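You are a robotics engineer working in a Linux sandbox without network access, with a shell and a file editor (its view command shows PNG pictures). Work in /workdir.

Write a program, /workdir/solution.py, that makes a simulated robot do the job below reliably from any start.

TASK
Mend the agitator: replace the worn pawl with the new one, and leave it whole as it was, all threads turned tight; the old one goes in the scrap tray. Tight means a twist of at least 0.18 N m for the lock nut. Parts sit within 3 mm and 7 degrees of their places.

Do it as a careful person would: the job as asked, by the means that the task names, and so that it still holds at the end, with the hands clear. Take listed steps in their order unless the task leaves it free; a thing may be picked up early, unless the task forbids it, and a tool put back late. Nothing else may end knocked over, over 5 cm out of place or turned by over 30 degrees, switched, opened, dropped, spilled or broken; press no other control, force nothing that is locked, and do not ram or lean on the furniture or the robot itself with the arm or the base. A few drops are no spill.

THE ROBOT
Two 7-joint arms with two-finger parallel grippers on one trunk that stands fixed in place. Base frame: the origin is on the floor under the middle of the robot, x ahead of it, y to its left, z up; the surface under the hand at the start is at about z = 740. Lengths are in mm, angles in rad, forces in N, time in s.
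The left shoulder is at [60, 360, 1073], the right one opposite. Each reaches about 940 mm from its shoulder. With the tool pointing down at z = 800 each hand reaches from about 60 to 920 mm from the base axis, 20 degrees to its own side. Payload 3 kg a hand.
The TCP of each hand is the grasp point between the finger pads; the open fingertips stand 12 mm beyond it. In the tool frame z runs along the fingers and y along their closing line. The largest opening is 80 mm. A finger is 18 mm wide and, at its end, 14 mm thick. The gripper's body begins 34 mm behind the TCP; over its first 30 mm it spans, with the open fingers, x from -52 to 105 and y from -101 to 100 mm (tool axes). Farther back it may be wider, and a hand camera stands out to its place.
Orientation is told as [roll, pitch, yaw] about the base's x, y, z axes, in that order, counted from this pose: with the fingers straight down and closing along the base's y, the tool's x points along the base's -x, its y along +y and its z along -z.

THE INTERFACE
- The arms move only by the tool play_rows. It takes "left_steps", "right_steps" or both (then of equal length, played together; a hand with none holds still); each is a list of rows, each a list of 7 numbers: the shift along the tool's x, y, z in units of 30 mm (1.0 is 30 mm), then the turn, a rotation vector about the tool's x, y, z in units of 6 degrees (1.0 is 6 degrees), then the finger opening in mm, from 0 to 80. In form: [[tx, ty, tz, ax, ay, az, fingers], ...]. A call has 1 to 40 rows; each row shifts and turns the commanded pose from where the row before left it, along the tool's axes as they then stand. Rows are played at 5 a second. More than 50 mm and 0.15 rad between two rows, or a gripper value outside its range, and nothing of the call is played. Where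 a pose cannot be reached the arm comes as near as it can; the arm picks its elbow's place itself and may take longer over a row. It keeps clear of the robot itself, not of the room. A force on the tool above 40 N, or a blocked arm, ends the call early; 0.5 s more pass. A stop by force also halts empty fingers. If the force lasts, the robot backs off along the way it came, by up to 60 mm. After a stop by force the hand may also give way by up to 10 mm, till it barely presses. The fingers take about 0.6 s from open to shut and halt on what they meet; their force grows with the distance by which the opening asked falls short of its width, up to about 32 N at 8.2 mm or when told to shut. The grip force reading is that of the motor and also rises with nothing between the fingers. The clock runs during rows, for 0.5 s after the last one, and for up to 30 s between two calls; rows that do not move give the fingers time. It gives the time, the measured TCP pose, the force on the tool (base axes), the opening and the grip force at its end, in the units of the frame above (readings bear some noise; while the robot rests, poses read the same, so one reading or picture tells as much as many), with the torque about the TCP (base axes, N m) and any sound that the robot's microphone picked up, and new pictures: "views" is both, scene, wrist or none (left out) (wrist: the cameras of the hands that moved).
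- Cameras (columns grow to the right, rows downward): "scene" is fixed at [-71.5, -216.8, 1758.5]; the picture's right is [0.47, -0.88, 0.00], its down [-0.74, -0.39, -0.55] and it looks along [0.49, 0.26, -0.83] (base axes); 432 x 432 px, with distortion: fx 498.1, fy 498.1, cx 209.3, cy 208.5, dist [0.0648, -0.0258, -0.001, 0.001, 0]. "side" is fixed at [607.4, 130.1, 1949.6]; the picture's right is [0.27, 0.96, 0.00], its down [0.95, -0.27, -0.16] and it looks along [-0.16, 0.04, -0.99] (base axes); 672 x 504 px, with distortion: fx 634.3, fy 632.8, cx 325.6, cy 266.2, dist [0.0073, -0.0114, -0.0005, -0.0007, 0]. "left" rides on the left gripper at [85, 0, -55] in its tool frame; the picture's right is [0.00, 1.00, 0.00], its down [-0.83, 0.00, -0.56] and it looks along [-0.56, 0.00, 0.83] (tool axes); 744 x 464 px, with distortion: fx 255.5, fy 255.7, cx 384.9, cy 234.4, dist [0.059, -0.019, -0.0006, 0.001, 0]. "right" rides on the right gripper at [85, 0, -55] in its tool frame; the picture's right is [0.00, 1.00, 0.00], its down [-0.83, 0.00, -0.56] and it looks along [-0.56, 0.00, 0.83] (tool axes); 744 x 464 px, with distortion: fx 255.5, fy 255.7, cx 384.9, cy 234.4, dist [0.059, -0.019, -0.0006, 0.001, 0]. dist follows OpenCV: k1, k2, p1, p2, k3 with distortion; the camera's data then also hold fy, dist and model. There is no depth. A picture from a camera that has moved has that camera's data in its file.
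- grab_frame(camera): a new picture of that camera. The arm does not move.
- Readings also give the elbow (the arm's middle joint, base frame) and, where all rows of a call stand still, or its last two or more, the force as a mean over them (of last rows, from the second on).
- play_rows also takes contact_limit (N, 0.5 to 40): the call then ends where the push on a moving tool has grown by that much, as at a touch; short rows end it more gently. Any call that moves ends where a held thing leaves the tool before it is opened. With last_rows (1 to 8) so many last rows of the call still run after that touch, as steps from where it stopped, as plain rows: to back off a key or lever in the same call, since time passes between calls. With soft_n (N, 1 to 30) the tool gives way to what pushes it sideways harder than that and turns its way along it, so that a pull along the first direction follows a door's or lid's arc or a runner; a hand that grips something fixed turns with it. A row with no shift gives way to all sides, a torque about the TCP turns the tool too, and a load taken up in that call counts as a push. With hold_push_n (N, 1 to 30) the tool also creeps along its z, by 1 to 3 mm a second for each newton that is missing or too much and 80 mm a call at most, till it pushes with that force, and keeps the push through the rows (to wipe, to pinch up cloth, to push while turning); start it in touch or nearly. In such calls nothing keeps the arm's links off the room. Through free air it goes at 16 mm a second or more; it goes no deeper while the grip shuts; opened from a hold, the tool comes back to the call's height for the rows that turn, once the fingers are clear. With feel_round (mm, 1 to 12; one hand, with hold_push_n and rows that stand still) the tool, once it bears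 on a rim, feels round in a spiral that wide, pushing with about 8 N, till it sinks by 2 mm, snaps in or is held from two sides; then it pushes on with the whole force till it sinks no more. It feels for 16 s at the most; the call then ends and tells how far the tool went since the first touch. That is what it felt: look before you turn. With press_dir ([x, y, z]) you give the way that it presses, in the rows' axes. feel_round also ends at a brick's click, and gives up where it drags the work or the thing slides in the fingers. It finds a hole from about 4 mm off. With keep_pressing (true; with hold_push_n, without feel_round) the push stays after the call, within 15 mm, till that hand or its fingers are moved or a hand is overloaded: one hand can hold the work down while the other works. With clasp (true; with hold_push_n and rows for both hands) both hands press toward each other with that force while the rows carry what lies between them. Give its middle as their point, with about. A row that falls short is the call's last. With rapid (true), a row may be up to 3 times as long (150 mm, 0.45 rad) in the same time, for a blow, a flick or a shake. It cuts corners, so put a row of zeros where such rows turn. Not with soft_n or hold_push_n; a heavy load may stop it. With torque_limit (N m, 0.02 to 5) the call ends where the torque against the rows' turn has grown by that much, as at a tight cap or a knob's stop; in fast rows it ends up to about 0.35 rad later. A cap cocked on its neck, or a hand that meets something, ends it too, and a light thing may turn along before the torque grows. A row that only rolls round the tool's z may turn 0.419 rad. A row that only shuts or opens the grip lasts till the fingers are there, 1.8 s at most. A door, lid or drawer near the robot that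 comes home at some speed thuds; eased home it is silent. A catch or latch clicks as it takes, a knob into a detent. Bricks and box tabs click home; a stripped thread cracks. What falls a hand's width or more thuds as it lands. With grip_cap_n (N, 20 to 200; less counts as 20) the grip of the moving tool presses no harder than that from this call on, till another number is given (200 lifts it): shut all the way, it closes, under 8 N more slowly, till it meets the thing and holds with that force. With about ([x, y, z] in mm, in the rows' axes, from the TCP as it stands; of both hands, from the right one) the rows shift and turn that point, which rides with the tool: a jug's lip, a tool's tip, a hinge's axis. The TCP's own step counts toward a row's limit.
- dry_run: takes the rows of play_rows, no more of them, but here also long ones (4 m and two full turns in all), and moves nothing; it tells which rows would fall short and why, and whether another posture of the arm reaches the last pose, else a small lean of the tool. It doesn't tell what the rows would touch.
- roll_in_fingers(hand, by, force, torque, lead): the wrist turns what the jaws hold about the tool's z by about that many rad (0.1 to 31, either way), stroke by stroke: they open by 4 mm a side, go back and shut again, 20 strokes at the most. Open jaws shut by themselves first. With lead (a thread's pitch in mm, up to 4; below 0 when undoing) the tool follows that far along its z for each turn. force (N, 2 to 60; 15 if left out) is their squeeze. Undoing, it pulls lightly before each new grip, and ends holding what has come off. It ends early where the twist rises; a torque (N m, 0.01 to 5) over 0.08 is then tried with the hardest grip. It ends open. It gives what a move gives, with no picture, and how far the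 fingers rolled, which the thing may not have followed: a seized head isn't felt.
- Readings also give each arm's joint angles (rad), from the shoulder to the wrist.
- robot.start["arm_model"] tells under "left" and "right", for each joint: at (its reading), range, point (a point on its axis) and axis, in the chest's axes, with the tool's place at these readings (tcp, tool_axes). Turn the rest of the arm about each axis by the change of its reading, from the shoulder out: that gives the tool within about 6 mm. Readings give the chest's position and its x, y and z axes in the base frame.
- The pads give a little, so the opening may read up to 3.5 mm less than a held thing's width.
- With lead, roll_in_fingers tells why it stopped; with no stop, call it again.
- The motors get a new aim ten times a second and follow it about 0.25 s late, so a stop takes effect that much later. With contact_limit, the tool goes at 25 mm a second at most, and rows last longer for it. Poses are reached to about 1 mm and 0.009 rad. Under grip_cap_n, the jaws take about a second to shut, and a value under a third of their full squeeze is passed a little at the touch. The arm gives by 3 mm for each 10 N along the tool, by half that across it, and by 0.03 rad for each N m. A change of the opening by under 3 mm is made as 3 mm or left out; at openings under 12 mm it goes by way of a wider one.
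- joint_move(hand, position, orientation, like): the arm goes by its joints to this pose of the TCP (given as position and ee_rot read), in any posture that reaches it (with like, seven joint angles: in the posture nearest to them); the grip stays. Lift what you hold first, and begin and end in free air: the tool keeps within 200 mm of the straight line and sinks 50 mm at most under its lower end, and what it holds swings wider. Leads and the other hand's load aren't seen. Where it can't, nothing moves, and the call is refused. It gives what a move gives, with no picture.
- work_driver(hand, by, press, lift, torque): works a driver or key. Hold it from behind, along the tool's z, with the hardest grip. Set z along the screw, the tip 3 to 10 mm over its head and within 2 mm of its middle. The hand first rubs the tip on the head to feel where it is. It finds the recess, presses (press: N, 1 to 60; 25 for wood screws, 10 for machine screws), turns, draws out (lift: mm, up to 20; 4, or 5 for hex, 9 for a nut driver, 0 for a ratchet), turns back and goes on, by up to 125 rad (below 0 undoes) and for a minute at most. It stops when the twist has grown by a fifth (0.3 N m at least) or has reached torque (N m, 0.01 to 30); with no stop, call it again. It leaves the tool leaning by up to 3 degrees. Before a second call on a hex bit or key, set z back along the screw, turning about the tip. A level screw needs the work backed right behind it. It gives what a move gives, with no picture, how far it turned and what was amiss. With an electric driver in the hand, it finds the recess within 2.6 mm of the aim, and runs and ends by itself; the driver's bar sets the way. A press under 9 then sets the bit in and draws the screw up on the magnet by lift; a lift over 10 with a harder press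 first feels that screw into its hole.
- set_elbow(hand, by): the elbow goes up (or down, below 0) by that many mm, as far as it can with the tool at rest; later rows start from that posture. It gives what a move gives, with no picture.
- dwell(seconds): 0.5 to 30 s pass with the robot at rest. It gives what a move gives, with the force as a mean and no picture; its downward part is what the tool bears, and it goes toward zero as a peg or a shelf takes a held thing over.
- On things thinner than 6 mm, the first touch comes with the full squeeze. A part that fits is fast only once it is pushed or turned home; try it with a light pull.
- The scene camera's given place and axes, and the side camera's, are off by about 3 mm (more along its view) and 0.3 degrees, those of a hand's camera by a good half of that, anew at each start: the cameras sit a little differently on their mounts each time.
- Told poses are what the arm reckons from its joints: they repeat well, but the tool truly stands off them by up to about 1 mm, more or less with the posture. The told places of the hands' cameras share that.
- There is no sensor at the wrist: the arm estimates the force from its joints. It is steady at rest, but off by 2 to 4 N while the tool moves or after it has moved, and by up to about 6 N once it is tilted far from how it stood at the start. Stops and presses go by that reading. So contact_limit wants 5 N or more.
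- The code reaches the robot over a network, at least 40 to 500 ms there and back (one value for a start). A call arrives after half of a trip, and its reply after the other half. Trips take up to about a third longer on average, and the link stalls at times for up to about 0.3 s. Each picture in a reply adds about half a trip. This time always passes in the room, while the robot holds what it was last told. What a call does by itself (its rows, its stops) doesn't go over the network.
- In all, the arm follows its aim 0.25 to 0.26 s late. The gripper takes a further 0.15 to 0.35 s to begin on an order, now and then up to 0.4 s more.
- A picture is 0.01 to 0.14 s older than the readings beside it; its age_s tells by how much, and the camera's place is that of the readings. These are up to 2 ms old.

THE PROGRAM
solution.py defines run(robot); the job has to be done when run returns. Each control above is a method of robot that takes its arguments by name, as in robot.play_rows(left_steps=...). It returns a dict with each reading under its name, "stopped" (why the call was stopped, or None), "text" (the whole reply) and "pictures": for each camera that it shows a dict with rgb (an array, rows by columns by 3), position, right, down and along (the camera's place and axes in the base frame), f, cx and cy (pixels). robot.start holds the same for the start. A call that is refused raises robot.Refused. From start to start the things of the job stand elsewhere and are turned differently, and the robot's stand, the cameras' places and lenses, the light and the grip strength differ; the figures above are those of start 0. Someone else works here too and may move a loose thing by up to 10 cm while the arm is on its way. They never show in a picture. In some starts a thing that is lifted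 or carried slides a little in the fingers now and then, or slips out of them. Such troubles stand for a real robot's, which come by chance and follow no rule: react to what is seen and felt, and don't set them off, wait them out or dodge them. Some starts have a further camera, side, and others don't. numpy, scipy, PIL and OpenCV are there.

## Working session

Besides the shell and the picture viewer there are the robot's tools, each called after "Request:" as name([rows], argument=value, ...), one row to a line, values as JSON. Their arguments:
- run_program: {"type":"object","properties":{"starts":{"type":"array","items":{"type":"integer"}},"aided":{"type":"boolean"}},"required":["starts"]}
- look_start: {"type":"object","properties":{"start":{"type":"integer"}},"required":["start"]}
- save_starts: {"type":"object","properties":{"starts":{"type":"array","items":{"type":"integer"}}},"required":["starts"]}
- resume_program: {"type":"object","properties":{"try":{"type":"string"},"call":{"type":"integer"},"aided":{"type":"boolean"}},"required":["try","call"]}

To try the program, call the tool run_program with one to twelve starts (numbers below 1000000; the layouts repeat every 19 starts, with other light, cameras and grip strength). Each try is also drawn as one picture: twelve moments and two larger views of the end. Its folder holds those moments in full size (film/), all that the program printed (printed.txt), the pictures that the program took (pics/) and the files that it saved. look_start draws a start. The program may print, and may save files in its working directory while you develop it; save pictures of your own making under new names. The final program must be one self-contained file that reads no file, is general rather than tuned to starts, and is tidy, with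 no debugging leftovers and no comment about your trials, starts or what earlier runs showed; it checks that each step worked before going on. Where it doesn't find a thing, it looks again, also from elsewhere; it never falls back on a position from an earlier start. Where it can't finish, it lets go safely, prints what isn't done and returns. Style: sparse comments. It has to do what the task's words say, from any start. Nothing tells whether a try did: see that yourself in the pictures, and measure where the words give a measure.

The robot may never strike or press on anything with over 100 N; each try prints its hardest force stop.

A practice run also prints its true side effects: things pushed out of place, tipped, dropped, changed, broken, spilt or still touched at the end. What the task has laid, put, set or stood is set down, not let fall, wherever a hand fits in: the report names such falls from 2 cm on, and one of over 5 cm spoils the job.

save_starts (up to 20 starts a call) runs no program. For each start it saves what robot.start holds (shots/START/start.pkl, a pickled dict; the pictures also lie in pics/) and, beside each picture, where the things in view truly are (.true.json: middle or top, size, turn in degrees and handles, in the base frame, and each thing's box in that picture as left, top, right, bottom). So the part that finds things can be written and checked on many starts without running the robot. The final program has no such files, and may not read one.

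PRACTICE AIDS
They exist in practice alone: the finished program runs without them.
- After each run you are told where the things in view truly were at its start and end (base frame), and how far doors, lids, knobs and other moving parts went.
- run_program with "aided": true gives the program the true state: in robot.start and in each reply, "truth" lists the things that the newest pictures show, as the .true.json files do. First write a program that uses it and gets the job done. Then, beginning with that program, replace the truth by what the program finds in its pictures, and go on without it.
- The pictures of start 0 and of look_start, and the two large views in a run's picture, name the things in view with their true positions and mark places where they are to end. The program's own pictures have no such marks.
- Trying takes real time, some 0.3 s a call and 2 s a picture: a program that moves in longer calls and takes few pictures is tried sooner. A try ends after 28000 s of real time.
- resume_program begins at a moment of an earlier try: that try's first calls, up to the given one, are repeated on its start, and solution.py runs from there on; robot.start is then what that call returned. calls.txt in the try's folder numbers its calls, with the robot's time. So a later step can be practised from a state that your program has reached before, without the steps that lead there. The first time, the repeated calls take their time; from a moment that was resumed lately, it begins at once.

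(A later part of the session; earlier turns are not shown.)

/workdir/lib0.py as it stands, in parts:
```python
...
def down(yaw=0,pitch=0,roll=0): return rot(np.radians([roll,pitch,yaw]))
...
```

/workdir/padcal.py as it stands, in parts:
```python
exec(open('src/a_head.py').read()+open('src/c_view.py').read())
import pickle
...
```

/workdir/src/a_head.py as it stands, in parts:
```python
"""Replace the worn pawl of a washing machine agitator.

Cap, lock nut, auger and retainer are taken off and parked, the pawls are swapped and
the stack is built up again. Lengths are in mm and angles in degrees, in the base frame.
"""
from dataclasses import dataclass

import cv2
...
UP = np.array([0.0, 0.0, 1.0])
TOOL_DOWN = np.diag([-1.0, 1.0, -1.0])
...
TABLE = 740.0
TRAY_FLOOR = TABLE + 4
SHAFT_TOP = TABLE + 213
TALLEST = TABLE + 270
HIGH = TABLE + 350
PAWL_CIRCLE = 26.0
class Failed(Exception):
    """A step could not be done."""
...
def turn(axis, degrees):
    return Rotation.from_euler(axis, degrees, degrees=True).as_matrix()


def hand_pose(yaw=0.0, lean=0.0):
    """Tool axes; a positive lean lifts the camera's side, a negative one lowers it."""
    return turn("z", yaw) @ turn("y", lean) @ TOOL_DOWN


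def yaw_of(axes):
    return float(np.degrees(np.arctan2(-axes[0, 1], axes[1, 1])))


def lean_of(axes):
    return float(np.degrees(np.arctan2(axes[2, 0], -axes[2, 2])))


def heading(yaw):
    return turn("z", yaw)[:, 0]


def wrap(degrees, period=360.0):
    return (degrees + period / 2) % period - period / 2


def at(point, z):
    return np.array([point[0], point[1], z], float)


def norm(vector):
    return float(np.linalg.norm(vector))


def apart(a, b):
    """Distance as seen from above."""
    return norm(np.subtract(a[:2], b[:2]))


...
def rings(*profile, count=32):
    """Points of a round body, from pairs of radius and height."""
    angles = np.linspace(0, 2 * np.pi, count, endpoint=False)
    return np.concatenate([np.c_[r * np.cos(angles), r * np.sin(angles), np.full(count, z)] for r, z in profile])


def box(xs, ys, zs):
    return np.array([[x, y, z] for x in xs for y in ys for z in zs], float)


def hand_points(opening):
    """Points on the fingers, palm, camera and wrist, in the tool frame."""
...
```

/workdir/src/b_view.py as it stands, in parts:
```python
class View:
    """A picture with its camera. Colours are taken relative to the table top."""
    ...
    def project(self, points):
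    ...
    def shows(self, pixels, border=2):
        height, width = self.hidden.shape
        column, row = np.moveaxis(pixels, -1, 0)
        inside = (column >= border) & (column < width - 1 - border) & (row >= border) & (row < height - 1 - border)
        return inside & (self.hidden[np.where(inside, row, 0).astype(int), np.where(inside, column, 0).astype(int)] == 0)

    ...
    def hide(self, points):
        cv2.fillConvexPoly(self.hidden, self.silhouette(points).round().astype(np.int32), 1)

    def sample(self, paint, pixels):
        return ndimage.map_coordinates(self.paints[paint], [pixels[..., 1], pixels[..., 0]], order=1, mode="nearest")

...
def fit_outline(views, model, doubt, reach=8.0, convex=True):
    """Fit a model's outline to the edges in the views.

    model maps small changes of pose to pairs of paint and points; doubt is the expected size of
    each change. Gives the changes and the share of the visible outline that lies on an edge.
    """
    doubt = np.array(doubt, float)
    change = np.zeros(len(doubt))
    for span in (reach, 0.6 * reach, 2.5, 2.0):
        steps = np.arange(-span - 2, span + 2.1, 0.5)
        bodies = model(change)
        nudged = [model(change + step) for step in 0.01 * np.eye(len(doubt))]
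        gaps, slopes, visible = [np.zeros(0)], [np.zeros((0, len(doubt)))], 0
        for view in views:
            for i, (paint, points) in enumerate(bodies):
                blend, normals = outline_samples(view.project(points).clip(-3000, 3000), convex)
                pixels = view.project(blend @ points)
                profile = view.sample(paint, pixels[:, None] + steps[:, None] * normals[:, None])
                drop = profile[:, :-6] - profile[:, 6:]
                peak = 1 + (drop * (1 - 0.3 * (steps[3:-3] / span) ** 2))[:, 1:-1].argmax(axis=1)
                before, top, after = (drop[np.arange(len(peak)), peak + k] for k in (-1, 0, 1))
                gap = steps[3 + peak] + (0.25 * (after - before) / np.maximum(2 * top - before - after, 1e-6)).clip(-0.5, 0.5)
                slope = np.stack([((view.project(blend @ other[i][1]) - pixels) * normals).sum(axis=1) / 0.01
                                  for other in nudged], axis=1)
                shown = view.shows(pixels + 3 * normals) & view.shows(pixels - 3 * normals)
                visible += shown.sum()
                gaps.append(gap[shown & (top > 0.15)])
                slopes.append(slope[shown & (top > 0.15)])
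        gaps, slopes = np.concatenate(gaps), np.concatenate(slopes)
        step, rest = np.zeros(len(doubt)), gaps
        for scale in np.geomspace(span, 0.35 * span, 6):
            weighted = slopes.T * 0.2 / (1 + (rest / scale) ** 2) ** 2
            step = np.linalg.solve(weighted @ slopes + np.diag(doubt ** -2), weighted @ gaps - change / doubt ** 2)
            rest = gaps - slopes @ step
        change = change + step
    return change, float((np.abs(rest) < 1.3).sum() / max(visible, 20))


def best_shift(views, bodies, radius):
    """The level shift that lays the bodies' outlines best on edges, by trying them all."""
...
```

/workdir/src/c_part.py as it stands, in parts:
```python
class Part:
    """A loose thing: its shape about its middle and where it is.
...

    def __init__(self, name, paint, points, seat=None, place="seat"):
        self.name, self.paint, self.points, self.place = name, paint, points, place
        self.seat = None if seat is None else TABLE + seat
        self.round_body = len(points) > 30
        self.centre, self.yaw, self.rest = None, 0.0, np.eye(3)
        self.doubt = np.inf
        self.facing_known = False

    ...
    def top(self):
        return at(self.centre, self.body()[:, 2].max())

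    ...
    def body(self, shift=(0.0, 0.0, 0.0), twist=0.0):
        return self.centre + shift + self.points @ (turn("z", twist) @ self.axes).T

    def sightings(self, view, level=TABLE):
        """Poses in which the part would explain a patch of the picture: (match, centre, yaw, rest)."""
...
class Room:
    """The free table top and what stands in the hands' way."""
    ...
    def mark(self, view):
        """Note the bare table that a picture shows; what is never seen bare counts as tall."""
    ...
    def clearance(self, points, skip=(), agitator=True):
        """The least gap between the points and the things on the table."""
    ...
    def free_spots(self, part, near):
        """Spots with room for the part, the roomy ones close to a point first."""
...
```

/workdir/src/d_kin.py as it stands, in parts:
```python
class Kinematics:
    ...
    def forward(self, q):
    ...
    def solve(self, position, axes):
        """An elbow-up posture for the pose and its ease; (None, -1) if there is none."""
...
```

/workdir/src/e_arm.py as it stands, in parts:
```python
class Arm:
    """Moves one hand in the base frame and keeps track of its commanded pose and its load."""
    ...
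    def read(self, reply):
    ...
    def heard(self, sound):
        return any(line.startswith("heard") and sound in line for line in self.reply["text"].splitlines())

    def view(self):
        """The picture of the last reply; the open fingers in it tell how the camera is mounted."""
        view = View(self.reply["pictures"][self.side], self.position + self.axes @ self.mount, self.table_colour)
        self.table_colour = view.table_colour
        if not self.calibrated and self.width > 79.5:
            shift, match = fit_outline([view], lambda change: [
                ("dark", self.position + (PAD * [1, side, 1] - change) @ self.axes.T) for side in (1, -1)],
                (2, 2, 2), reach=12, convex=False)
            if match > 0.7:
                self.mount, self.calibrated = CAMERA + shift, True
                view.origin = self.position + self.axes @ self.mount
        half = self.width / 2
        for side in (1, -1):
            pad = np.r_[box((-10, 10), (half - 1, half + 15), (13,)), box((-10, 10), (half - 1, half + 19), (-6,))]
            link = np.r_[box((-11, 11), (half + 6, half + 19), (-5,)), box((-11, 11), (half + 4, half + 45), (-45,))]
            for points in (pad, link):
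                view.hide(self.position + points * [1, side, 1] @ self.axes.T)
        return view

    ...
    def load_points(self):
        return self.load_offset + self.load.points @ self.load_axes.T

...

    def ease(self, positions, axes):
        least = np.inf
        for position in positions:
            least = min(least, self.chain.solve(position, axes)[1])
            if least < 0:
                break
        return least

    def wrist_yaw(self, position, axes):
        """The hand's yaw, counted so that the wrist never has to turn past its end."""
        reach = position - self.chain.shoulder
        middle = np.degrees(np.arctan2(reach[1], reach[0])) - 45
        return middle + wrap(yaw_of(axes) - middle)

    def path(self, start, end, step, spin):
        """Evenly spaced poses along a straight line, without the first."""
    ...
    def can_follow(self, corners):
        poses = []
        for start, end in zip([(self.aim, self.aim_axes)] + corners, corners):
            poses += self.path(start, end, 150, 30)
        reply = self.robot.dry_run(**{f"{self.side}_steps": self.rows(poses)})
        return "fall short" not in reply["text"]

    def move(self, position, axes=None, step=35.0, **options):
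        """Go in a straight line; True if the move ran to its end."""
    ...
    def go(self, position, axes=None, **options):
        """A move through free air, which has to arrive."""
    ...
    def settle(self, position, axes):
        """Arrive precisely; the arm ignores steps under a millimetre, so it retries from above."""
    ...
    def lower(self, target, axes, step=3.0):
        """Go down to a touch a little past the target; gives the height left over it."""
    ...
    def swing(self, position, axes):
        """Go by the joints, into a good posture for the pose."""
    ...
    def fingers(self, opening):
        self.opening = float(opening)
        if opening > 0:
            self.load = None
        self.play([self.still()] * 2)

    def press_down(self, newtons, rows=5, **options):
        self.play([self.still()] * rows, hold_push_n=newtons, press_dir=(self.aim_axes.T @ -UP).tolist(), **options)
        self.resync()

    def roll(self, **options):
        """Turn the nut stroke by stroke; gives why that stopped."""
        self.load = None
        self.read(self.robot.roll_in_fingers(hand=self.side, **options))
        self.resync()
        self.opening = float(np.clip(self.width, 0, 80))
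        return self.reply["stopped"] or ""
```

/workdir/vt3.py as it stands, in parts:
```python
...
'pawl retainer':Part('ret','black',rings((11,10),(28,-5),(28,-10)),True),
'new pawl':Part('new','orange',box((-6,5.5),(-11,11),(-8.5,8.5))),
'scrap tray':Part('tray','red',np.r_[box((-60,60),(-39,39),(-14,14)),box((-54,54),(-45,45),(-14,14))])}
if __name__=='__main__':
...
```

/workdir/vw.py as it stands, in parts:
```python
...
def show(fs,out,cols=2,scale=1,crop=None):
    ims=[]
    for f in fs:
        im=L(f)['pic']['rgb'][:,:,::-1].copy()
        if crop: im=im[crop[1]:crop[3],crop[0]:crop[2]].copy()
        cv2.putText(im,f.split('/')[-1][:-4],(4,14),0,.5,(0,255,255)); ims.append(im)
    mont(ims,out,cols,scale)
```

```bash
cd /workdir; python - <<'E'
s=open('src/b_view.py').read()
s=s.replace('''    each change. Gives the changes and the share of the visible outline that lies on an edge.
''','''    each change. Gives the changes and the share of the visible outline that lies on an edge, in
    the view where that is least.
''')
s=s.replace('''        gaps, slopes, visible = [np.zeros(0)], [np.zeros((0, len(doubt)))], 0
        for view in views:
''','''        gaps, slopes, owners, visible = [], [], [], np.zeros(len(views))
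        for number, view in enumerate(views):
''').replace('''                visible += shown.sum()
                gaps.append(gap[shown & (top > 0.15)])
                slopes.append(slope[shown & (top > 0.15)])
''','''                used = shown & (top > 0.15)
                visible[number] += shown.sum()
                gaps.append(gap[used])
                slopes.append(slope[used])
                owners += [number] * used.sum()
''').replace('''    return change, float((np.abs(rest) < 1.3).sum() / max(visible, 20))''','''    hits = np.bincount(np.array(owners, int), np.abs(rest) < 1.5, len(views))
    return change, float((hits / np.maximum(visible, 12)).min())''')
open('src/b_view.py','w').write(s)
s=open('src/a_head.py').read()
s=s.replace("from dataclasses import dataclass\n","import copy\nfrom dataclasses import dataclass\n").replace("HIGH = TABLE + 350","HIGH = TABLE + 360")
open('src/a_head.py','w').write(s)
s=open('src/e_arm.py').read()
a=s.index("    def ease(self, positions"); b=s.index("    def wrist_yaw")
s=s[:a]+'''    def high_point(self, position, axes):
        """A point high over a position, drawn in toward the shoulder if that is out of reach."""
        for share in np.arange(0, 0.4, 0.04):
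            point = at(position + share * (self.chain.shoulder - position), max(HIGH, position[2]))
            if self.chain.solve(point, axes)[1] > 0.12:
                return point
        return at(position, max(HIGH, position[2]))

'''+s[b:]
open('src/e_arm.py','w').write(s)
s=open('src/d_kin.py').read()
s+='''
    def forearm(self, q):
        """Points along the underside of the forearm."""
        points = self.forward(q)[2]
        return np.linspace(points[3], points[5], 12) - 55 * UP
'''
open('src/d_kin.py','w').write(s)
E
cat > src/f_hands.py <<'E'


@dataclass
class Grip:
    """A way to take a part; rise is the height of the TCP over the part's middle."""

    arm: Arm
    part: Part
    yaw: float
    lean: float
    rise: float
    cost: float = 0.0

    @property
    def axes(self):
        return hand_pose(self.yaw, self.lean)

    @property
    def position(self):
        back = 2.5 * np.sign(self.lean) if abs(self.lean) > 25 else 0.0
        return self.part.centre + self.rise * UP + back * heading(self.yaw)

    @property
    def width(self):
        return self.part.grip_width or float(np.ptp(self.part.body() @ self.axes[:, 1]))

    @property
    def opening(self):
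        return min(80.0, self.width + (16 if self.lean < -25 else 24))

    def lookouts(self):
        """Where the hand looks from: high up, with the camera over the part, and just over it."""
        hover = self.position + 135 * UP + (25 + 1.3 * self.lean) * heading(self.yaw)
        over = self.part.top - self.axes @ [68.0, 0.0, 50.0]
        near = at(self.position, max(self.part.top[2] + 32, self.position[2] + 28))
        if abs(self.lean) > 25:
            return [hover, near]
        return [over, near] if self.part.place == "seat" else [hover, over, near]


class Hands:
    """Moving, looking, taking and setting down, with both arms."""

    def __init__(self, robot, parts):
        self.robot = robot
        self.arms = self.left, self.right = Arm(robot, "left"), Arm(robot, "right")
        self.room = Room(parts)

    def rate(self, arm, positions, axes, points, skip=(), agitator=True):
        """Room round the hand and ease of the arm, each the least over the positions."""
        room = min(self.room.clearance(position + points @ axes.T, skip, agitator) for position in positions)
        ease = np.inf
        for position in positions:
            if room < 2 or ease < 0:
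                return room, -1.0
            posture, here = arm.chain.solve(position, axes)
            ease = min(ease, here)
            if posture is not None:
                room = min(room, self.room.clearance(arm.chain.forearm(posture), skip))
        return room, ease

    def best_grip(self, grips, least_room=3.0, least_ease=0.08):
        best, best_score = None, -np.inf
        for grip in sorted(grips, key=lambda grip: grip.cost):
            if 2 - grip.cost <= best_score:
                break
            room, ease = self.rate(grip.arm, [grip.position] + grip.lookouts(), grip.axes, hand_points(grip.opening),
                                   [grip.part], grip.part.place != "seat")
            score = min(room / 25, 1) + min(ease / 0.4, 1) - grip.cost
            if room >= least_room and ease >= least_ease and score > best_score:
                best, best_score = grip, score
        return best

    def route(self, arm, goal, axes):
        """Corners of the lowest clear way: up, across and down."""
        start = arm.aim, arm.aim_axes
        poses = [start] + arm.path(start, (goal, axes), 15, 8)
        points = np.array([arm.points(at(position, 0), pose) for position, pose in poses])
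        heights = [(first, last) for first in np.arange(arm.aim[2], max(HIGH, arm.aim[2]) + 50, 20)
                   for last in np.arange(goal[2], max(HIGH, goal[2]) + 50, 20)]
        for first, last in sorted(heights, key=sum):
            lifted = points + np.linspace(first, last, len(poses))[:, None, None] * UP
            if self.room.clearance(lifted.reshape(-1, 3)) >= 15:
                break
        corners = [(at(arm.aim, first), arm.aim_axes)] if first > arm.aim[2] else []
        corners += [(at(goal, last), axes)] if last > goal[2] else []
        return corners + [(goal, axes)]

    def follow(self, arm, corners):
        for position, axes in corners:
            arm.go(position, axes)

    def rise(self, arm):
        if arm.aim[2] < HIGH - 5:
            self.follow(arm, self.route(arm, arm.high_point(arm.aim, arm.aim_axes), arm.aim_axes))

    def go_home(self, arm):
        if norm(arm.position - arm.home) > 20:
            self.rise(arm)
            arm.swing(arm.home, hand_pose())

    def travel(self, arm, goal, axes):
        self.go_home(self.right if arm is self.left else self.left)
        corners = self.route(arm, goal, axes)
        new_posture = abs(lean_of(axes) - lean_of(arm.axes)) > 25 and not arm.load
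        if new_posture or not arm.can_follow(corners):
            self.rise(arm)
            arm.swing(arm.high_point(goal, axes), axes)
            corners = self.route(arm, goal, axes)
        self.follow(arm, corners)

    def scan(self, view, arm=None):
        """Follow the things on the table in a picture; gives those that it shows."""
        view = copy.copy(view)
        view.hidden = view.hidden.copy()
        view.hide(self.room.axis + rings((112, 14), (58, 150), (20, SHAFT_TOP - TABLE)))
        if arm and arm.load:
            view.hide(arm.position + (arm.load_offset + 1.3 * (arm.load_points() - arm.load_offset)) @ arm.axes.T)
        seen = [part for part in self.room.parts if part.place in ("table", "lost") and part.track(view)]
        self.room.mark(view)
        return seen

    def look(self, arm):
        view = arm.look()
        view.seen = self.scan(view, arm)
        return view

    def search(self, part):
        """Look for a part from one place after another."""
        last = self.room.axis + [0, -200, 0] if part.centre is None else part.centre
        part.place = "lost"
        stands = [(last, yaw) for yaw in (0, -90, 90)]
        stands += [(self.room.axis + shift, 0) for shift in ([-120, -260, 0], [-120, 260, 0], [140, -300, 0], [-150, 0, 0])]
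        for number, (point, yaw) in enumerate(stands):
            position, axes = at(point, TABLE + 270), hand_pose(yaw)
            arm = max(self.arms, key=lambda arm: arm.chain.solve(position, axes)[1])
            if arm.load or arm.chain.solve(position, axes)[1] < 0.1:
                continue
            if self.room.clearance(arm.points(position, axes)) < 20:
                position = at(point, HIGH)
            self.travel(arm, position, axes)
            self.look(arm)
            if number == 2 and part.place == "lost":
                self.scan(View(self.robot.grab_frame(camera="scene")["pictures"]["scene"]))
            if part.place != "lost":
                return
        raise Failed(f"the {part.name} could not be found")

    def close_on(self, grip):
        """Go down from the last lookout and take the part; False if the fingers don't find it."""
        arm, part = grip.arm, grip.part
        arm.settle(grip.position + 8 * UP, grip.axes)
        if not arm.move(grip.position, grip.axes, step=3, contact_limit=6):
            arm.move(grip.position, grip.axes, step=3, contact_limit=6)
        if arm.position[2] < grip.position[2] + 3:
            arm.fingers(0)
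            if abs(arm.width + 0.8 - grip.width) < 3:
                self.hold(arm, part)
                return True
            arm.fingers(grip.opening)
        arm.go(grip.lookouts()[-1], grip.axes)
        return False

    def hold(self, arm, part):
        arm.load, arm.load_width, part.place = part, arm.width, "hand"
        arm.load_offset = arm.axes.T @ (part.centre - arm.position) * [1, 0, 1]
        arm.load_axes = arm.aim_axes.T @ part.axes

    def standing_pose(self, arm, spot, axes, level=TABLE):
        """Where the TCP is when the load stands on a spot."""
        return at(spot - axes @ arm.load_offset, level - (arm.load_points() @ axes.T)[:, 2].min())

    def can_stand(self, arm, spot, axes, level=TABLE, skip=(), least_room=15.0, least_ease=0.25):
        position = self.standing_pose(arm, spot, axes, level)
        points = np.r_[hand_points(min(80, arm.load_width + 24)), arm.load_points()]
        room, ease = self.rate(arm, [position, position + 135 * UP], axes, points, skip)
        return room >= least_room and ease >= least_ease

    def put_on_table(self, arm, poses, near, suits=lambda spot, axes: True):
        """Stand the load on a free spot, with the hand in one of the poses."""
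        for _ in range(3):
            plans = ((spot, axes) for least_ease in (0.3, 0.1) for spot in self.room.free_spots(arm.load, near)[:150]
                     for axes in poses if self.can_stand(arm, spot, axes, least_ease=least_ease) and suits(spot, axes))
            spot, axes = next(plans, (None, None))
            if spot is None:
                break
            self.travel(arm, self.standing_pose(arm, spot, axes) + 45 * UP, axes)
            self.look(arm)
            if self.can_stand(arm, spot, axes, least_room=8, least_ease=0):
                return self.set_down(arm, spot, axes)
        raise Failed(f"there is no free place for the {arm.load.name}")

    def set_down(self, arm, spot, axes, level=TABLE):
        part, target = arm.load, self.standing_pose(arm, spot, axes, level)
        arm.lower(target, axes, step=4)
        part.centre = at(arm.position + arm.axes @ arm.load_offset, level + part.half_height)
        part.yaw = float(np.degrees(np.arctan2(*(arm.axes @ arm.load_axes @ part.rest.T)[1::-1, 0])))
        part.place, part.doubt = "table", 2.0
        arm.fingers(min(80, arm.load_width + (24 if level == TABLE else 10)))
        arm.go(at(arm.aim, max(part.top[2] + 32, arm.aim[2] + 28)), step=15)
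E
cat > src/g_job.py <<'E'


class Job(Hands):
    """The repair, step by step."""

    def __init__(self, robot):
        pawl = box((-6, 5.6), (-11, 11), (-8.5, 8.5))
        self.cap = Part("cap", "blue", rings((28.6, 30.3), (27.8, -30.3)), seat=211.3, grip_width=58)
        self.nut = Part("lock nut", "black", rings((15, 8), (15, -4), (10, -8)), seat=197, grip_width=30)
        self.auger = Part("auger", "white", rings((25, 46), (28, 40), (53, -8), (55, -32), (42, -46)), seat=143, grip_width=56)
        self.retainer = Part("retainer", "black", rings((11, 10), (28, -5), (28, -10)), seat=137, grip_width=22)
        self.worn = Part("worn pawl", "brown", pawl, seat=118.5)
        self.new = Part("new pawl", "orange", pawl, seat=118.5, place="lost")
        self.tray = Part("scrap tray", "red", np.r_[box((-60, 60), (-39, 39), (-14, 14)),
                                                    box((-54, 54), (-45, 45), (-14, 14))], place="lost")
        self.stack = [self.cap, self.nut, self.auger, self.retainer]
        self.holds = {self.cap: (0, 13.5), self.nut: (0, 6), self.auger: (0, 40), self.retainer: (43, 11.5)}
        self.seats, self.seat_poses = {}, {}
        self.pawl_arm = None
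        super().__init__(robot, self.stack + [self.worn, self.new, self.tray])

    def steps(self):
        yield "find the agitator, the new pawl and the tray", self.survey
        for part in self.stack:
            yield f"take off the {part.name}", lambda part=part: self.take_off(part)
        yield "find the worn pawl", self.find_worn
        yield "put the worn pawl in the scrap tray", self.scrap_worn
        yield "fit the new pawl", self.fit_new
        for part in reversed(self.stack):
            yield f"refit the {part.name}", lambda part=part: self.put_back(part)

    # Looking

    def first_views(self):
        yield from (arm.first_view for arm in self.arms)
        yield from (View(picture) for name, picture in self.robot.start["pictures"].items() if name in ("scene", "side"))
        for x, y in ((600, 250), (450, 100), (650, 50), (450, 400)):
            self.left.swing(np.array([x, y, HIGH + 80]), hand_pose())
            yield self.left.look()

    def survey(self):
        arm, cap = self.left, self.cap
        level = cap.seat - cap.half_height
        self.go_home(self.right)
        for view in self.first_views():
            for _ in range(3):
                found = cap.sightings(view, level)
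                if not found or cap.centre is not None and apart(found[0][1], cap.centre) < 10:
                    break
                cap.centre = found[0][1]
                arm.swing(at(cap.centre, HIGH), hand_pose())
                view = arm.look()
            if found:
                break
            cap.centre = None
        else:
            raise Failed("the agitator could not be found")
        cap.centre = found[0][1]
        middle = arm.wrist_yaw(cap.centre, hand_pose())
        bearing = np.degrees(np.arctan2(*(cap.centre - arm.chain.shoulder)[1::-1]))
        views = []
        for yaw in (95, 5, -85, -175):
            arm.go(at(cap.centre, cap.top[2] + 50), hand_pose(bearing + yaw))
            views.append(arm.look())
        if not self.measure(cap, views):
            raise Failed("the cap could not be measured")
        for each in [self.left.first_view, self.right.first_view, view] + views:
            self.scan(each)
        for part in (self.new, self.tray):
            if part.place == "lost":
                self.search(part)

    def marks(self, part, shift=(0.0, 0.0, 0.0), twist=0.0):
        """The outlines by which a part is measured: pairs of paint and points."""
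        centre = part.centre + shift
        if part.place != "seat":
            if part is self.auger:
                return [("dark", centre + rings((4.8, 46)))]
            return [(part.paint, part.body(shift, twist))]
        if part in (self.cap, self.nut):
            return [("blue" if part is self.cap else "dark", part.body(shift))]
        if part is self.new:
            return [("orange", part.body(shift, twist).clip([-np.inf, -np.inf, TABLE + 115], np.inf))]
        base = centre - (part.seat - TABLE) * UP
        if part is self.auger:
            return [("light", base + rings((108.7, 12), count=64))]
        carrier = rings((37.6, 115), (37.6, 100), count=48)
        if part is self.retainer:
            return [("dark", base + carrier)]
        base = base - PAWL_CIRCLE * heading(part.yaw + twist)
        pawl = box((PAWL_CIRCLE - 6, PAWL_CIRCLE + 5.6), (-11, 11), (115, 127))
        return [("dark", base + carrier)] + [("orange", base + pawl @ turn("z", part.yaw + twist + yaw).T)
                                             for yaw in (90, 180, 270)]

    def measure(self, part, views, lift=1.0):
        """Fit a part's place to close views; lift is the doubt about its height."""
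        before = part.centre
        part.centre = at(before, part.seat if part.place == "seat" else TABLE + part.half_height)
        part.centre = part.centre + best_shift(views[:1], self.marks(part), 12)
        change, match = fit_outline(views, lambda change: self.marks(part, change[:3], change[3]),
                                    (3, 3, lift, 0.01 if part.round_body else 8))
        if match < 0.45:
            part.centre = before
            return False
        part.centre, part.yaw, part.doubt = part.centre + change[:3], part.yaw + change[3], 1.0
        if part.place == "seat" and part is self.auger and apart(part.centre, before) < 3:
            part.centre = before
        elif part.place == "seat" and part in self.stack:
            self.room.axis = at(part.centre, TABLE)
            for other in self.stack:
                if other.place == "seat" and other is not part:
                    other.centre = at(part.centre, other.seat + part.centre[2] - part.seat)
        return True

    def find_teeth(self, view):
        """Turn the new pawl's yaw toward its teeth, which ripple one long edge of its top."""
        pawl, along = self.new, np.linspace(-9.5, 9.5, 39)
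        wave = np.hanning(43)[2:-2] * np.exp(2j * np.pi * along / 4.4)
        ripples = []
        for side in (1, -1):
            pixels = view.project(pawl.centre + box(side * np.array([4.4, 5.0, 5.6]), along, (8.5,)) @ pawl.axes.T)
            lines = np.array([view.sample(paint, pixels) for paint in ("orange", "light")]).reshape(6, -1)
            ripples.append(np.abs((lines - lines.mean(axis=1, keepdims=True)) @ wave).sum())
        pawl.facing_known = max(ripples) > 2 * min(ripples)
        if ripples[1] > ripples[0]:
            pawl.yaw = wrap(pawl.yaw + 180)

    def inspect(self, grip):
        """Come down over a part, looking; False if it is not where the grip expects it."""
        arm, part = grip.arm, grip.part
        planned, views = part.centre, []
        arm.opening = grip.opening
        for number in range(len(grip.lookouts())):
            if number:
                arm.go(grip.lookouts()[number], grip.axes)
            else:
                self.travel(arm, grip.lookouts()[0], grip.axes)
            views.append(self.look(arm))
            if apart(part.centre, planned) > 20:
                return False
        if not self.measure(part, views[-2:]):
            if part.place == "table":
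                self.search(part)
            return False
        if part is self.new and not part.facing_known and abs(grip.lean) < 25:
            self.find_teeth(views[-2])
        error = 0.0 if part.round_body else wrap(part.yaw - grip.yaw, 90)
        grip.yaw += error
        return abs(error) < 20 and abs(arm.opening - grip.opening) < 4

    def take(self, part, grips):
        for _ in range(5):
            if part.place == "lost":
                self.search(part)
            grip = self.best_grip(grips())
            if grip is None:
                raise Failed(f"no hand can get at the {part.name}")
            if self.inspect(grip) and self.close_on(grip):
                return grip
        raise Failed(f"the {part.name} could not be gripped")

    # Taking apart

    def round_grips(self, part, liked):
        lean, rise = self.holds[part]
        return [Grip(self.left, part, liked + yaw, lean, rise, abs(yaw) / 400) for yaw in range(-180, 180, 30)]

    def take_off(self, part):
        grip = self.take(part, lambda: self.round_grips(part, 90 if part is self.retainer else 0))
        arm = grip.arm
        self.seats[part], self.seat_poses[part] = part.centre, grip.axes
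        if part is self.nut:
            self.unscrew(arm)
        start = arm.aim
        arm.go(start + 20 * UP, step=2)
        arm.go(at(start, max(start[2] + 30, SHAFT_TOP + 15 - (arm.load_points() @ arm.axes.T)[:, 2].min())), step=8)
        poses = [hand_pose(grip.yaw + yaw, grip.lean) for yaw in (0, -45, 45, -90, 90)]
        self.put_on_table(arm, poses, self.room.axis + [-40, 260, 0])
        part.parked_yaw = yaw_of(arm.axes)

    def unscrew(self, arm):
        offset = arm.load_offset
        for stroke in range(7):
            if "come off" in arm.roll(by=-20, force=30, lead=-1.25, **({} if stroke else {"torque": 1.0})):
                break
        else:
            raise Failed("the lock nut does not come off")
        arm.fingers(0)
        if abs(arm.width + 0.8 - self.nut.grip_width) > 3:
            raise Failed("the lock nut is not in the fingers")
        self.nut.centre = arm.position + offset[2] * arm.axes[:, 2]
        arm.aim_axes = arm.axes
        self.hold(arm, self.nut)

    # The pawls

    def find_worn(self):
        arm, axis = self.left, self.room.axis
        for yaw in (0, -45, 45):
            self.travel(arm, at(axis + 60 * heading(yaw), TABLE + 250), hand_pose(yaw))
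            view = self.look(arm)
            pixels = view.project(axis + rings((PAWL_CIRCLE, 127), count=360))
            orange, brown = (ndimage.uniform_filter1d(view.sample(paint, pixels), 45, mode="wrap") for paint in ("orange", "brown"))
            sound = np.array([np.roll(orange, -quarter) for quarter in (90, 180, 270)])
            pocket = int(np.argmax(sound.sum(axis=0) - orange))
            if sound[:, pocket].min() > 0.2 and orange[pocket] < 0.5 * np.median(sound[:, pocket]) and brown[pocket] > 0.25:
                self.worn.yaw = float(pocket)
                self.worn.centre = at(axis + PAWL_CIRCLE * heading(pocket), self.worn.seat)
                return
        raise Failed("no worn pawl is to be seen in the carrier")

    def pocket_grip(self, arm, pawl, cost=0.0):
        """The grip that fits beside the shaft: by the pawl's ends, leaning over its teeth."""
        return Grip(arm, pawl, wrap(pawl.yaw + 180), -35, 13.5, cost)

    def upright_grips(self, pawl, arms):
        return [Grip(arm, pawl, wrap(pawl.yaw + yaw), lean, 6.5 + 0.15 * abs(lean),
                     abs(lean) / 50 + abs(wrap(pawl.yaw + yaw)) / 600 + 0.2 * (arm is not self.pawl_arm))
                for arm in arms for yaw in range(0, 360, 90) for lean in (0, -20, 20)]

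    def tray_pose(self, arm):
        yaws = sorted(range(-180, 180, 20), key=lambda yaw: abs(wrap(yaw - self.tray.yaw - 90, 180)) + 0.4 * abs(yaw))
        poses = (hand_pose(yaw, lean) for least_ease in (0.3, 0.1) for lean in (0, -20) for yaw in yaws
                 if self.can_stand(arm, self.tray.centre, hand_pose(yaw, lean), TRAY_FLOOR, [self.tray], 10, least_ease))
        return next(poses, None)

    def scrap_worn(self):
        def grips():
            reach = [arm.chain.solve(self.tray.top + 100 * UP, hand_pose(0, -20))[1] > 0.1 for arm in self.arms]
            return [self.pocket_grip(arm, self.worn, 0 if near else 0.7) for arm, near in zip(self.arms, reach)]

        grip = self.take(self.worn, grips)
        arm = self.pawl_arm = grip.arm
        self.seats[self.new], self.seat_poses[self.new] = self.worn.centre, grip.axes
        arm.go(arm.aim + 18 * UP, step=2)
        for _ in range(5):
            axes = self.tray_pose(arm)
            if axes is None:
                arm = self.hand_over(arm)
                continue
            planned = self.tray.centre
            for height in (130, 45):
                self.travel(arm, self.standing_pose(arm, planned, axes, TRAY_FLOOR) + height * UP, axes)
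                view = self.look(arm)
                floor = view.project(at(planned, TRAY_FLOOR) + rings((26, 0)))
                if apart(self.tray.centre, planned) > 12 or np.median(view.sample("red", floor[view.shows(floor)])) < 0.4:
                    break
            else:
                self.set_down(arm, self.tray.centre, axes, TRAY_FLOOR)
                self.worn.place = "tray"
                return
        raise Failed("the scrap tray could not be reached")

    def hand_over(self, arm):
        """Stand the worn pawl where the other arm can take it, and take it."""
        other = self.right if arm is self.left else self.left
        poses = [turn("z", yaw) @ arm.axes for yaw in (0, -30, 30)]
        self.put_on_table(arm, poses, self.room.axis + [-60, -230, 0],
                          lambda spot, axes: self.best_grip(self.upright_grips(self.imagine(arm, spot, axes), [other])))
        return self.take(self.worn, lambda: self.upright_grips(self.worn, [other])).arm

    def imagine(self, arm, spot, axes):
        """A copy of the load as it would stand on a spot."""
        part = copy.copy(arm.load)
        part.centre, part.place = at(spot, TABLE + part.half_height), "table"
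        part.yaw = float(np.degrees(np.arctan2(*(axes @ arm.load_axes)[1::-1, 0])))
        return part

    def fetch_new(self):
        """Get the new pawl into the pocket grip, turning it on the table first if need be."""
        pawl = self.new

        def direct(part):
            return part.facing_known and self.best_grip([self.pocket_grip(self.pawl_arm, part)], 10, 0.2)

        for _ in range(8):
            if pawl.place == "lost":
                self.search(pawl)
            grip = direct(pawl) or self.best_grip(self.upright_grips(pawl, self.arms))
            if grip is None:
                break
            if not self.inspect(grip) or not pawl.facing_known:
                continue
            if grip.lean < -25:
                if self.close_on(grip):
                    return
            elif not direct(pawl) and self.close_on(grip):
                arm, wanted = grip.arm, yaw_of(self.seat_poses[pawl]) + 180
                poses = [turn("z", wanted + slack - pawl.yaw) @ grip.axes for slack in (0, -30, 30)]
                side = 1 if self.pawl_arm is self.left else -1
                self.put_on_table(arm, poses, self.room.axis + [20, 230 * side, 0],
                                  lambda spot, axes: direct(self.imagine(arm, spot, axes)))
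        raise Failed("the new pawl could not be gripped")

    def fit_new(self):
        arm, pawl = self.pawl_arm, self.new
        self.fetch_new()
        axes = self.seat_poses[pawl]
        self.insert(arm, pawl, axes, 14)
        arm.fingers(38)
        pawl.place, pawl.centre, pawl.yaw = "seat", self.seats[pawl], wrap(yaw_of(axes) + 180)
        views = []
        for position in self.pocket_grip(arm, pawl).lookouts()[::-1]:
            arm.go(position, axes, step=15)
            views.append(self.look(arm))
        if not self.measure(pawl, views[::-1], 3) or norm(pawl.centre - self.seats[pawl]) > 2.5:
            raise Failed("the new pawl does not sit in its pocket")

    # Building up

    def insert(self, arm, part, axes, clear, short=0.0):
        """Lower the load from a height over its seat, feeling for the way in where it sticks."""
        target = self.seats[part] - axes @ arm.load_offset
        self.travel(arm, target + (clear + 10) * UP, axes)
        self.look(arm)
        for _ in range(3):
            arm.settle(target + clear * UP, axes)
            for _ in range(3):
                if arm.lower(target + short * UP, axes) < 1.5:
                    return
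                before = arm.position[2]
                arm.press_down(10, feel_round=4)
                if arm.position[2] < target[2] + short + 1.5:
                    return
                if arm.position[2] > before - 1.5:
                    break
                target = at(arm.position, target[2])
            arm.go(at(arm.aim, target[2] + clear), step=5)
            target = self.seats[part] - axes @ arm.load_offset
        raise Failed(f"the {part.name} does not go into its place")

    def put_back(self, part):
        grip = self.take(part, lambda: self.round_grips(part, part.parked_yaw))
        arm, axes = grip.arm, self.seat_poses[part]
        clear = SHAFT_TOP + 10 - (part.seat - part.half_height)
        if part is self.cap:
            self.press_cap(arm, axes)
        elif part is self.nut:
            self.insert(arm, part, axes, clear, short=8)
            self.screw_on(arm)
        else:
            self.insert(arm, part, axes, clear)
        arm.fingers(grip.opening)
        part.place, part.centre = "seat", self.seats[part]
        grip.yaw = yaw_of(arm.axes)
        views = []
        for position in grip.lookouts()[::-1]:
            arm.go(position, grip.axes, step=15)
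            views.append(self.look(arm))
        if part in (self.cap, self.nut):
            if not self.measure(part, views[::-1], 3) or norm(part.centre - self.seats[part]) > 2.0:
                raise Failed(f"the {part.name} does not sit in its place")

    def screw_on(self, arm):
        for _ in range(7):
            if "twist" in arm.roll(by=25, force=20, lead=1.25, torque=0.3):
                return
        raise Failed("the lock nut does not get tight")

    def press_cap(self, arm, axes):
        target = self.seats[self.cap] - axes @ arm.load_offset
        self.travel(arm, target + 55 * UP, axes)
        self.look(arm)
        arm.settle(target + 42 * UP, axes)
        arm.lower(target, axes)
        for newtons in (22, 30):
            arm.press_down(newtons, rows=10)
            if arm.heard("snap"):
                return
        raise Failed("the cap does not snap home")

    def withdraw(self):
        """Stand whatever is held on the table and take both hands away."""
        for arm in self.arms:
            if arm.load:
                arm.go(at(arm.aim, HIGH), step=8)
                self.put_on_table(arm, [arm.axes], arm.position)
            elif arm.width < 79:
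                arm.fingers(min(80, arm.width + 12))
        for arm in self.arms:
            self.go_home(arm)


def run(robot):
    job = Job(robot)
    steps = list(job.steps())
    try:
        while steps:
            steps[0][1]()
            steps.pop(0)
    except (Failed, robot.Refused) as reason:
        print(f"Stopped: {reason}.")
        print("Not done: " + "; ".join(name for name, _ in steps) + ".")
    else:
        print("The agitator is mended.")
    try:
        job.withdraw()
    except (Failed, robot.Refused) as reason:
        print(f"The hands are not clear: {reason}.")
E
python - <<'E'
s=open('/workdir/src/c_part.py').read()
s=s.replace('seat=None, place="seat"):','seat=None, grip_width=None, place="seat"):').replace("        self.round_body = len","        self.grip_width = grip_width\n        self.round_body = len")
open('/workdir/src/c_part.py','w').write(s)
E
cat > dev.py <<'E'


# ---- development logging ----
import pickle, traceback, time, os
np.set_printoptions(suppress=True, precision=1, linewidth=220)
LOG = open('log.txt', 'w')
def log(*a): print(*a, file=LOG, flush=True)
TRUTH, COUNT, JOB, NOW = {}, [0], [None], [0]
NAMES = {'cap': 'softener cap', 'lock nut': 'lock nut', 'auger': 'agitator auger', 'retainer': 'pawl retainer', 'worn pawl': 'worn pawl', 'new pawl': 'new pawl', 'scrap tray': 'scrap tray'}
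def extra(r): return ' | '.join(l for l in r['text'].split('\n') if l and not l.startswith(('left_', 'right_', 'chest', 't:', 'left joints', 'right joints', 'head pan', 'taken')))
def note(r):
    for t in r.get('truth') or []:
        if 'centre' not in t or t['name'] == 'ratchet pawl': continue
        k = (t['centre'], t['yaw'], t['tilt'])
        if TRUTH.get(t['name']) != k: log('      truth', t['name'], *k)
        TRUTH[t['name']] = k
class Spy:
    def __init__(s, robot): s.r = robot; s.start = robot.start; s.Refused = robot.Refused; s.n = 0
    def __getattr__(s, name):
        def call(**kw):
            s.n += 1
            r = getattr(s.r, name)(**kw)
            side = kw.get('hand') or ('left' if 'left_steps' in kw else 'right')
            opts = {k: v for k, v in kw.items() if k not in ('left_steps', 'right_steps', 'hand', 'like', 'position', 'orientation', 'press_dir')}
            if name == 'dry_run':
                if 'fall short' in r['text']: log(f'  #{s.n} DRY', r['text'][:160])
            elif f'{side}_position' in r:
                NOW[0] = r['t']; R = Rotation.from_euler('xyz', r[f'{side}_ee_rot']).as_matrix() @ TOOL_DOWN
                log(f'  #{s.n} {r["t"]:.0f}s {side[0]} {name[:4]} {np.array(r[side+"_position"])} y{yaw_of(R):.0f} l{lean_of(R):.0f} w{r[side+"_gripper_width"]} F{np.array(r[side+"_force"])} q{np.array(r[side+"_joint angles"])}', opts or '', extra(r)[:230])
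            if r.get('pictures'): note(r)
            return r
        return call
_look = Arm.look
def look(s):
    v = _look(s); COUNT[0] += 1; pic = dict(s.reply['pictures'][s.side]); pic['png'] = cv2.imencode('.png', pic.pop('rgb'))[1]
    v.number = COUNT[0]
    load = s.load and dict(name=s.load.name, offset=s.load_offset, axes=s.load_axes)
    parts = {p.name: (p.place, p.centre, p.yaw, p.rest) for p in JOB[0].room.parts}
    pickle.dump(dict(pic=pic, side=s.side, p=s.position, R=s.axes, w=s.width, mount=s.mount, table=s.table_colour, truth=dict(TRUTH), load=load, parts=parts, axis=JOB[0].room.axis), open(f'{COUNT[0]:03d}.pkl', 'wb'))
    m = ''
    if s.load and NAMES[s.load.name] in TRUTH:
        t = TRUTH[NAMES[s.load.name]]; m = f'inhand err {s.axes.T @ (np.array(t[0]) - s.position) - s.load_offset} tilt {t[2]}'
    log(f'    pic {COUNT[0]}', m)
    return v
Arm.look = look
_fit = fit_outline
LAST = [None]
def fit_outline(*a, **k):
    LAST[0] = _fit(*a, **k); return LAST[0]
def wrapm(cls, name, show):
    f = getattr(cls, name)
    def g(s, *a, **k):
        t = time.process_time()
        try: r = f(s, *a, **k)
        except Exception as e:
            log('!!', name, type(e).__name__, e); raise
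        m = show(s, a, r)
        if m is not None: log(f'* {name}', m, f'({time.process_time()-t:.1f}cpu)')
        return r
    setattr(cls, name, g)
def versus(p):
    t = TRUTH.get(NAMES[p.name])
    return f'{p.name} {p.place} {p.centre} yaw {p.yaw:.0f}' + (f' ERR {p.centre - t[0]} {wrap(p.yaw - t[1]):.0f}' if t and p.centre is not None else '')
wrapm(Job, 'measure', lambda s, a, r: f'{r} pics {[getattr(v,"number",0) for v in a[1]]} match {LAST[0][1]:.2f} ' + versus(a[0]))
wrapm(Job, 'find_teeth', lambda s, a, r: f'{s.new.facing_known} ' + versus(s.new))
wrapm(Job, 'inspect', lambda s, a, r: f'{r} {a[0].arm.side} yaw {a[0].yaw:.0f} lean {a[0].lean} ' + versus(a[0].part))
wrapm(Job, 'close_on', lambda s, a, r: f'{r} {a[0].arm.load_offset}')
for n in ('survey', 'find_worn', 'scrap_worn', 'fit_new', 'take_off', 'put_back', 'withdraw', 'search', 'hand_over', 'put_on_table', 'insert'):
    wrapm(Job, n, lambda s, a, r: f'DONE {[x.name for x in a if isinstance(x, Part)]} t={NOW[0]}')
_track = Part.track
def track(s, view):
    old = s.centre; r = _track(s, view)
    if s.centre is not old and (old is None or apart(old, s.centre) > 6): log('* track', versus(s))
    return r
Part.track = track
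_init = Job.__init__
def init(s, robot):
    JOB[0] = s; note(robot.start); _init(s, robot); log('mounts', s.left.mount, s.right.mount, s.left.calibrated, s.right.calibrated)
Job.__init__ = init
_run = run
def run(robot):
    try: _run(Spy(robot))
    except Exception:
        log(traceback.format_exc()); print('CRASH', traceback.format_exc()[-400:])
E
cat > build.sh <<'E'
#!/bin/sh
cd /workdir; cat src/*.py > final.py; cat final.py dev.py $1 > solution.py; python -m py_compile solution.py && wc -l final.py
E
chmod +x build.sh; ./build.sh; python -m pyflakes final.py 2>&1 | head
```

```text
1266 final.py
python3.13: No module named pyflakes
```

```bash
cd /workdir; python - <<'E'
s=open('src/g_job.py').read()
s=s.replace("        middle = arm.wrist_yaw(cap.centre, hand_pose())\n","")
open('src/g_job.py','w').write(s)
E
./build.sh
```

```text
1265 final.py
```

Request:
run_program(starts=[4], aided=true)

```text
start 4: the program ran to its end; ended at 432 s after 165 calls; force stops 0; side effects: none; picture: runs/017_start4/film.png
truly, at the start (base frame, mm): new pawl middle [427.0, -99.0, 748.0], turned 122.0 degrees; agitator auger middle [610.0, 210.0, 883.0], turned -90.0 degrees; softener cap middle [610.0, 210.0, 952.0], turned -90.0 degrees; scrap tray top [677.0, -43.0, 744.0], turned 119.0 degrees; scrap tray middle [677.0, -43.0, 754.0], turned 119.0 degrees
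truly, at the end (base frame, mm): new pawl middle [584.0, 210.0, 858.0], turned 180.0 degrees; ratchet pawl middle [610.0, 184.0, 858.0], turned -90.0 degrees; ratchet pawl middle [636.0, 210.0, 858.0], turned 0.0 degrees; ratchet pawl middle [610.0, 236.0, 858.0], turned 90.0 degrees; pawl retainer middle [480.0, 450.0, 750.0], turned -45.0 degrees; agitator auger middle [631.0, 690.0, 786.0], turned -91.0 degrees; lock nut middle [481.0, 600.0, 748.0], turned -90.0 degrees; softener cap middle [571.0, 479.0, 770.0], turned -90.0 degrees; worn pawl middle [687.0, -40.0, 750.0], turned -161.0 degrees; scrap tray top [677.0, -43.0, 744.0], turned 119.0 degrees
Stopped: the new pawl does not sit in its pocket.
Not done: fit the new pawl; refit the retainer; refit the auger; refit the lock nut; refit the cap.
```

```bash
cd /workdir; d=$(ls -d runs/*_start4 | tail -1); grep -v "^  #\|truth\|    pic" $d/log.txt | cut -c1-200 | tail -60
```

```text
mounts [ 84.1   0.9 -54.2] [ 85.1  -2.2 -55.4] True True
* measure True pics [2, 3, 4, 5] match 0.91 cap seat [609.9 210.6 950.2] yaw 0 ERR [-0.1  0.6 -1.8] 90 (0.0cpu)
* track new pawl table [ 427.2 -102.3  748.5] yaw 300 ERR [ 0.2 -3.3  0.5] 178
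* track scrap tray table [677.6 -44.7 754. ] yaw 120 ERR [ 0.6 -1.7  0. ] 1
* survey DONE [] t=20.0 (0.4cpu)
* measure True pics [6, 7] match 1.00 cap seat [609.7 210.1 950.8] yaw 0 ERR [-0.3  0.1 -1.2] 90 (0.0cpu)
* inspect True left yaw 0 lean 0 cap seat [609.7 210.1 950.8] yaw 0 ERR [-0.3  0.1 -1.2] 90 (0.1cpu)
* close_on True [ 0.1 -0.  13.6] (0.0cpu)
* put_on_table DONE [] t=49.9 (0.1cpu)
* take_off DONE ['cap'] t=49.9 (0.2cpu)
* measure True pics [9, 10] match 0.69 lock nut seat [609.6 210.1 936.2] yaw 0 ERR [-0.4  0.1 -0.8] 90 (0.0cpu)
* inspect True left yaw 0 lean 0 lock nut seat [609.6 210.1 936.2] yaw 0 ERR [-0.4  0.1 -0.8] 90 (0.1cpu)
* close_on True [ 0.  -0.   5.8] (0.0cpu)
* put_on_table DONE [] t=264.5 (0.1cpu)
* take_off DONE ['lock nut'] t=264.5 (0.4cpu)
* measure True pics [12, 13] match 0.58 auger seat [609.6 210.1 882.2] yaw 0 ERR [-0.4  0.1 -0.8] 90 (0.0cpu)
* inspect True left yaw 0 lean 0 auger seat [609.6 210.1 882.2] yaw 0 ERR [-0.4  0.1 -0.8] 90 (0.2cpu)
* close_on True [ 0.3  0.  40.4] (0.0cpu)
* put_on_table DONE [] t=299.6 (0.1cpu)
* take_off DONE ['auger'] t=299.6 (0.3cpu)
* measure True pics [15, 16] match 0.89 retainer seat [610.1 210.2 877.1] yaw 0 ERR [0.1 0.2 0.1] 90 (0.0cpu)
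* inspect True left yaw 90 lean 43 retainer seat [610.1 210.2 877.1] yaw 0 ERR [0.1 0.2 0.1] 90 (0.2cpu)
* close_on True [-5.9  0.  10.3] (0.0cpu)
* put_on_table DONE [] t=329.3 (0.2cpu)
* take_off DONE ['retainer'] t=329.3 (0.4cpu)
* find_worn DONE [] t=336.2 (0.1cpu)
* measure True pics [19, 20] match 0.68 worn pawl seat [583.3 209.  858.1] yaw 181 ERR [-0.7 -1.   0.1] 1 (0.0cpu)
* inspect True right yaw 1 lean -35 worn pawl seat [583.3 209.  858.1] yaw 181 ERR [-0.7 -1.   0.1] 1 (0.2cpu)
* close_on True [ 6.1 -0.  12.8] (0.0cpu)
* scrap_worn DONE [] t=368.3 (0.4cpu)
* measure True pics [24, 25] match 0.83 new pawl table [ 427.1 -100.3  748.2] yaw 301 ERR [ 0.1 -1.3  0.2] 179 (0.0cpu)
* find_teeth True new pawl table [ 427.1 -100.3  748.2] yaw 121 ERR [ 0.1 -1.3  0.2] -1 (0.0cpu)
* inspect True right yaw 31 lean 0 new pawl table [ 427.1 -100.3  748.2] yaw 121 ERR [ 0.1 -1.3  0.2] -1 (0.2cpu)
* close_on True [-0.5  0.   6.6] (0.0cpu)
* put_on_table DONE [] t=389.6 (0.5cpu)
* measure True pics [27, 28] match 0.69 new pawl table [511.9 -30.2 747.8] yaw -178 ERR [ 1.9 -0.2 -0.2] 1 (0.0cpu)
* inspect True right yaw 2 lean -35 new pawl table [511.9 -30.2 747.8] yaw -178 ERR [ 1.9 -0.2 -0.2] 1 (0.2cpu)
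* close_on True [ 6.   0.  12.2] (0.0cpu)
* insert DONE ['new pawl'] t=417.7 (0.1cpu)
* measure True pics [31, 30] match 0.70 new pawl seat [582.8 209.5 855.1] yaw -179 ERR [-1.2 -0.5 -2.9] 1 (0.0cpu)
!! fit_new Failed the new pawl does not sit in its pocket
* withdraw DONE [] t=431.8 (0.0cpu)
```

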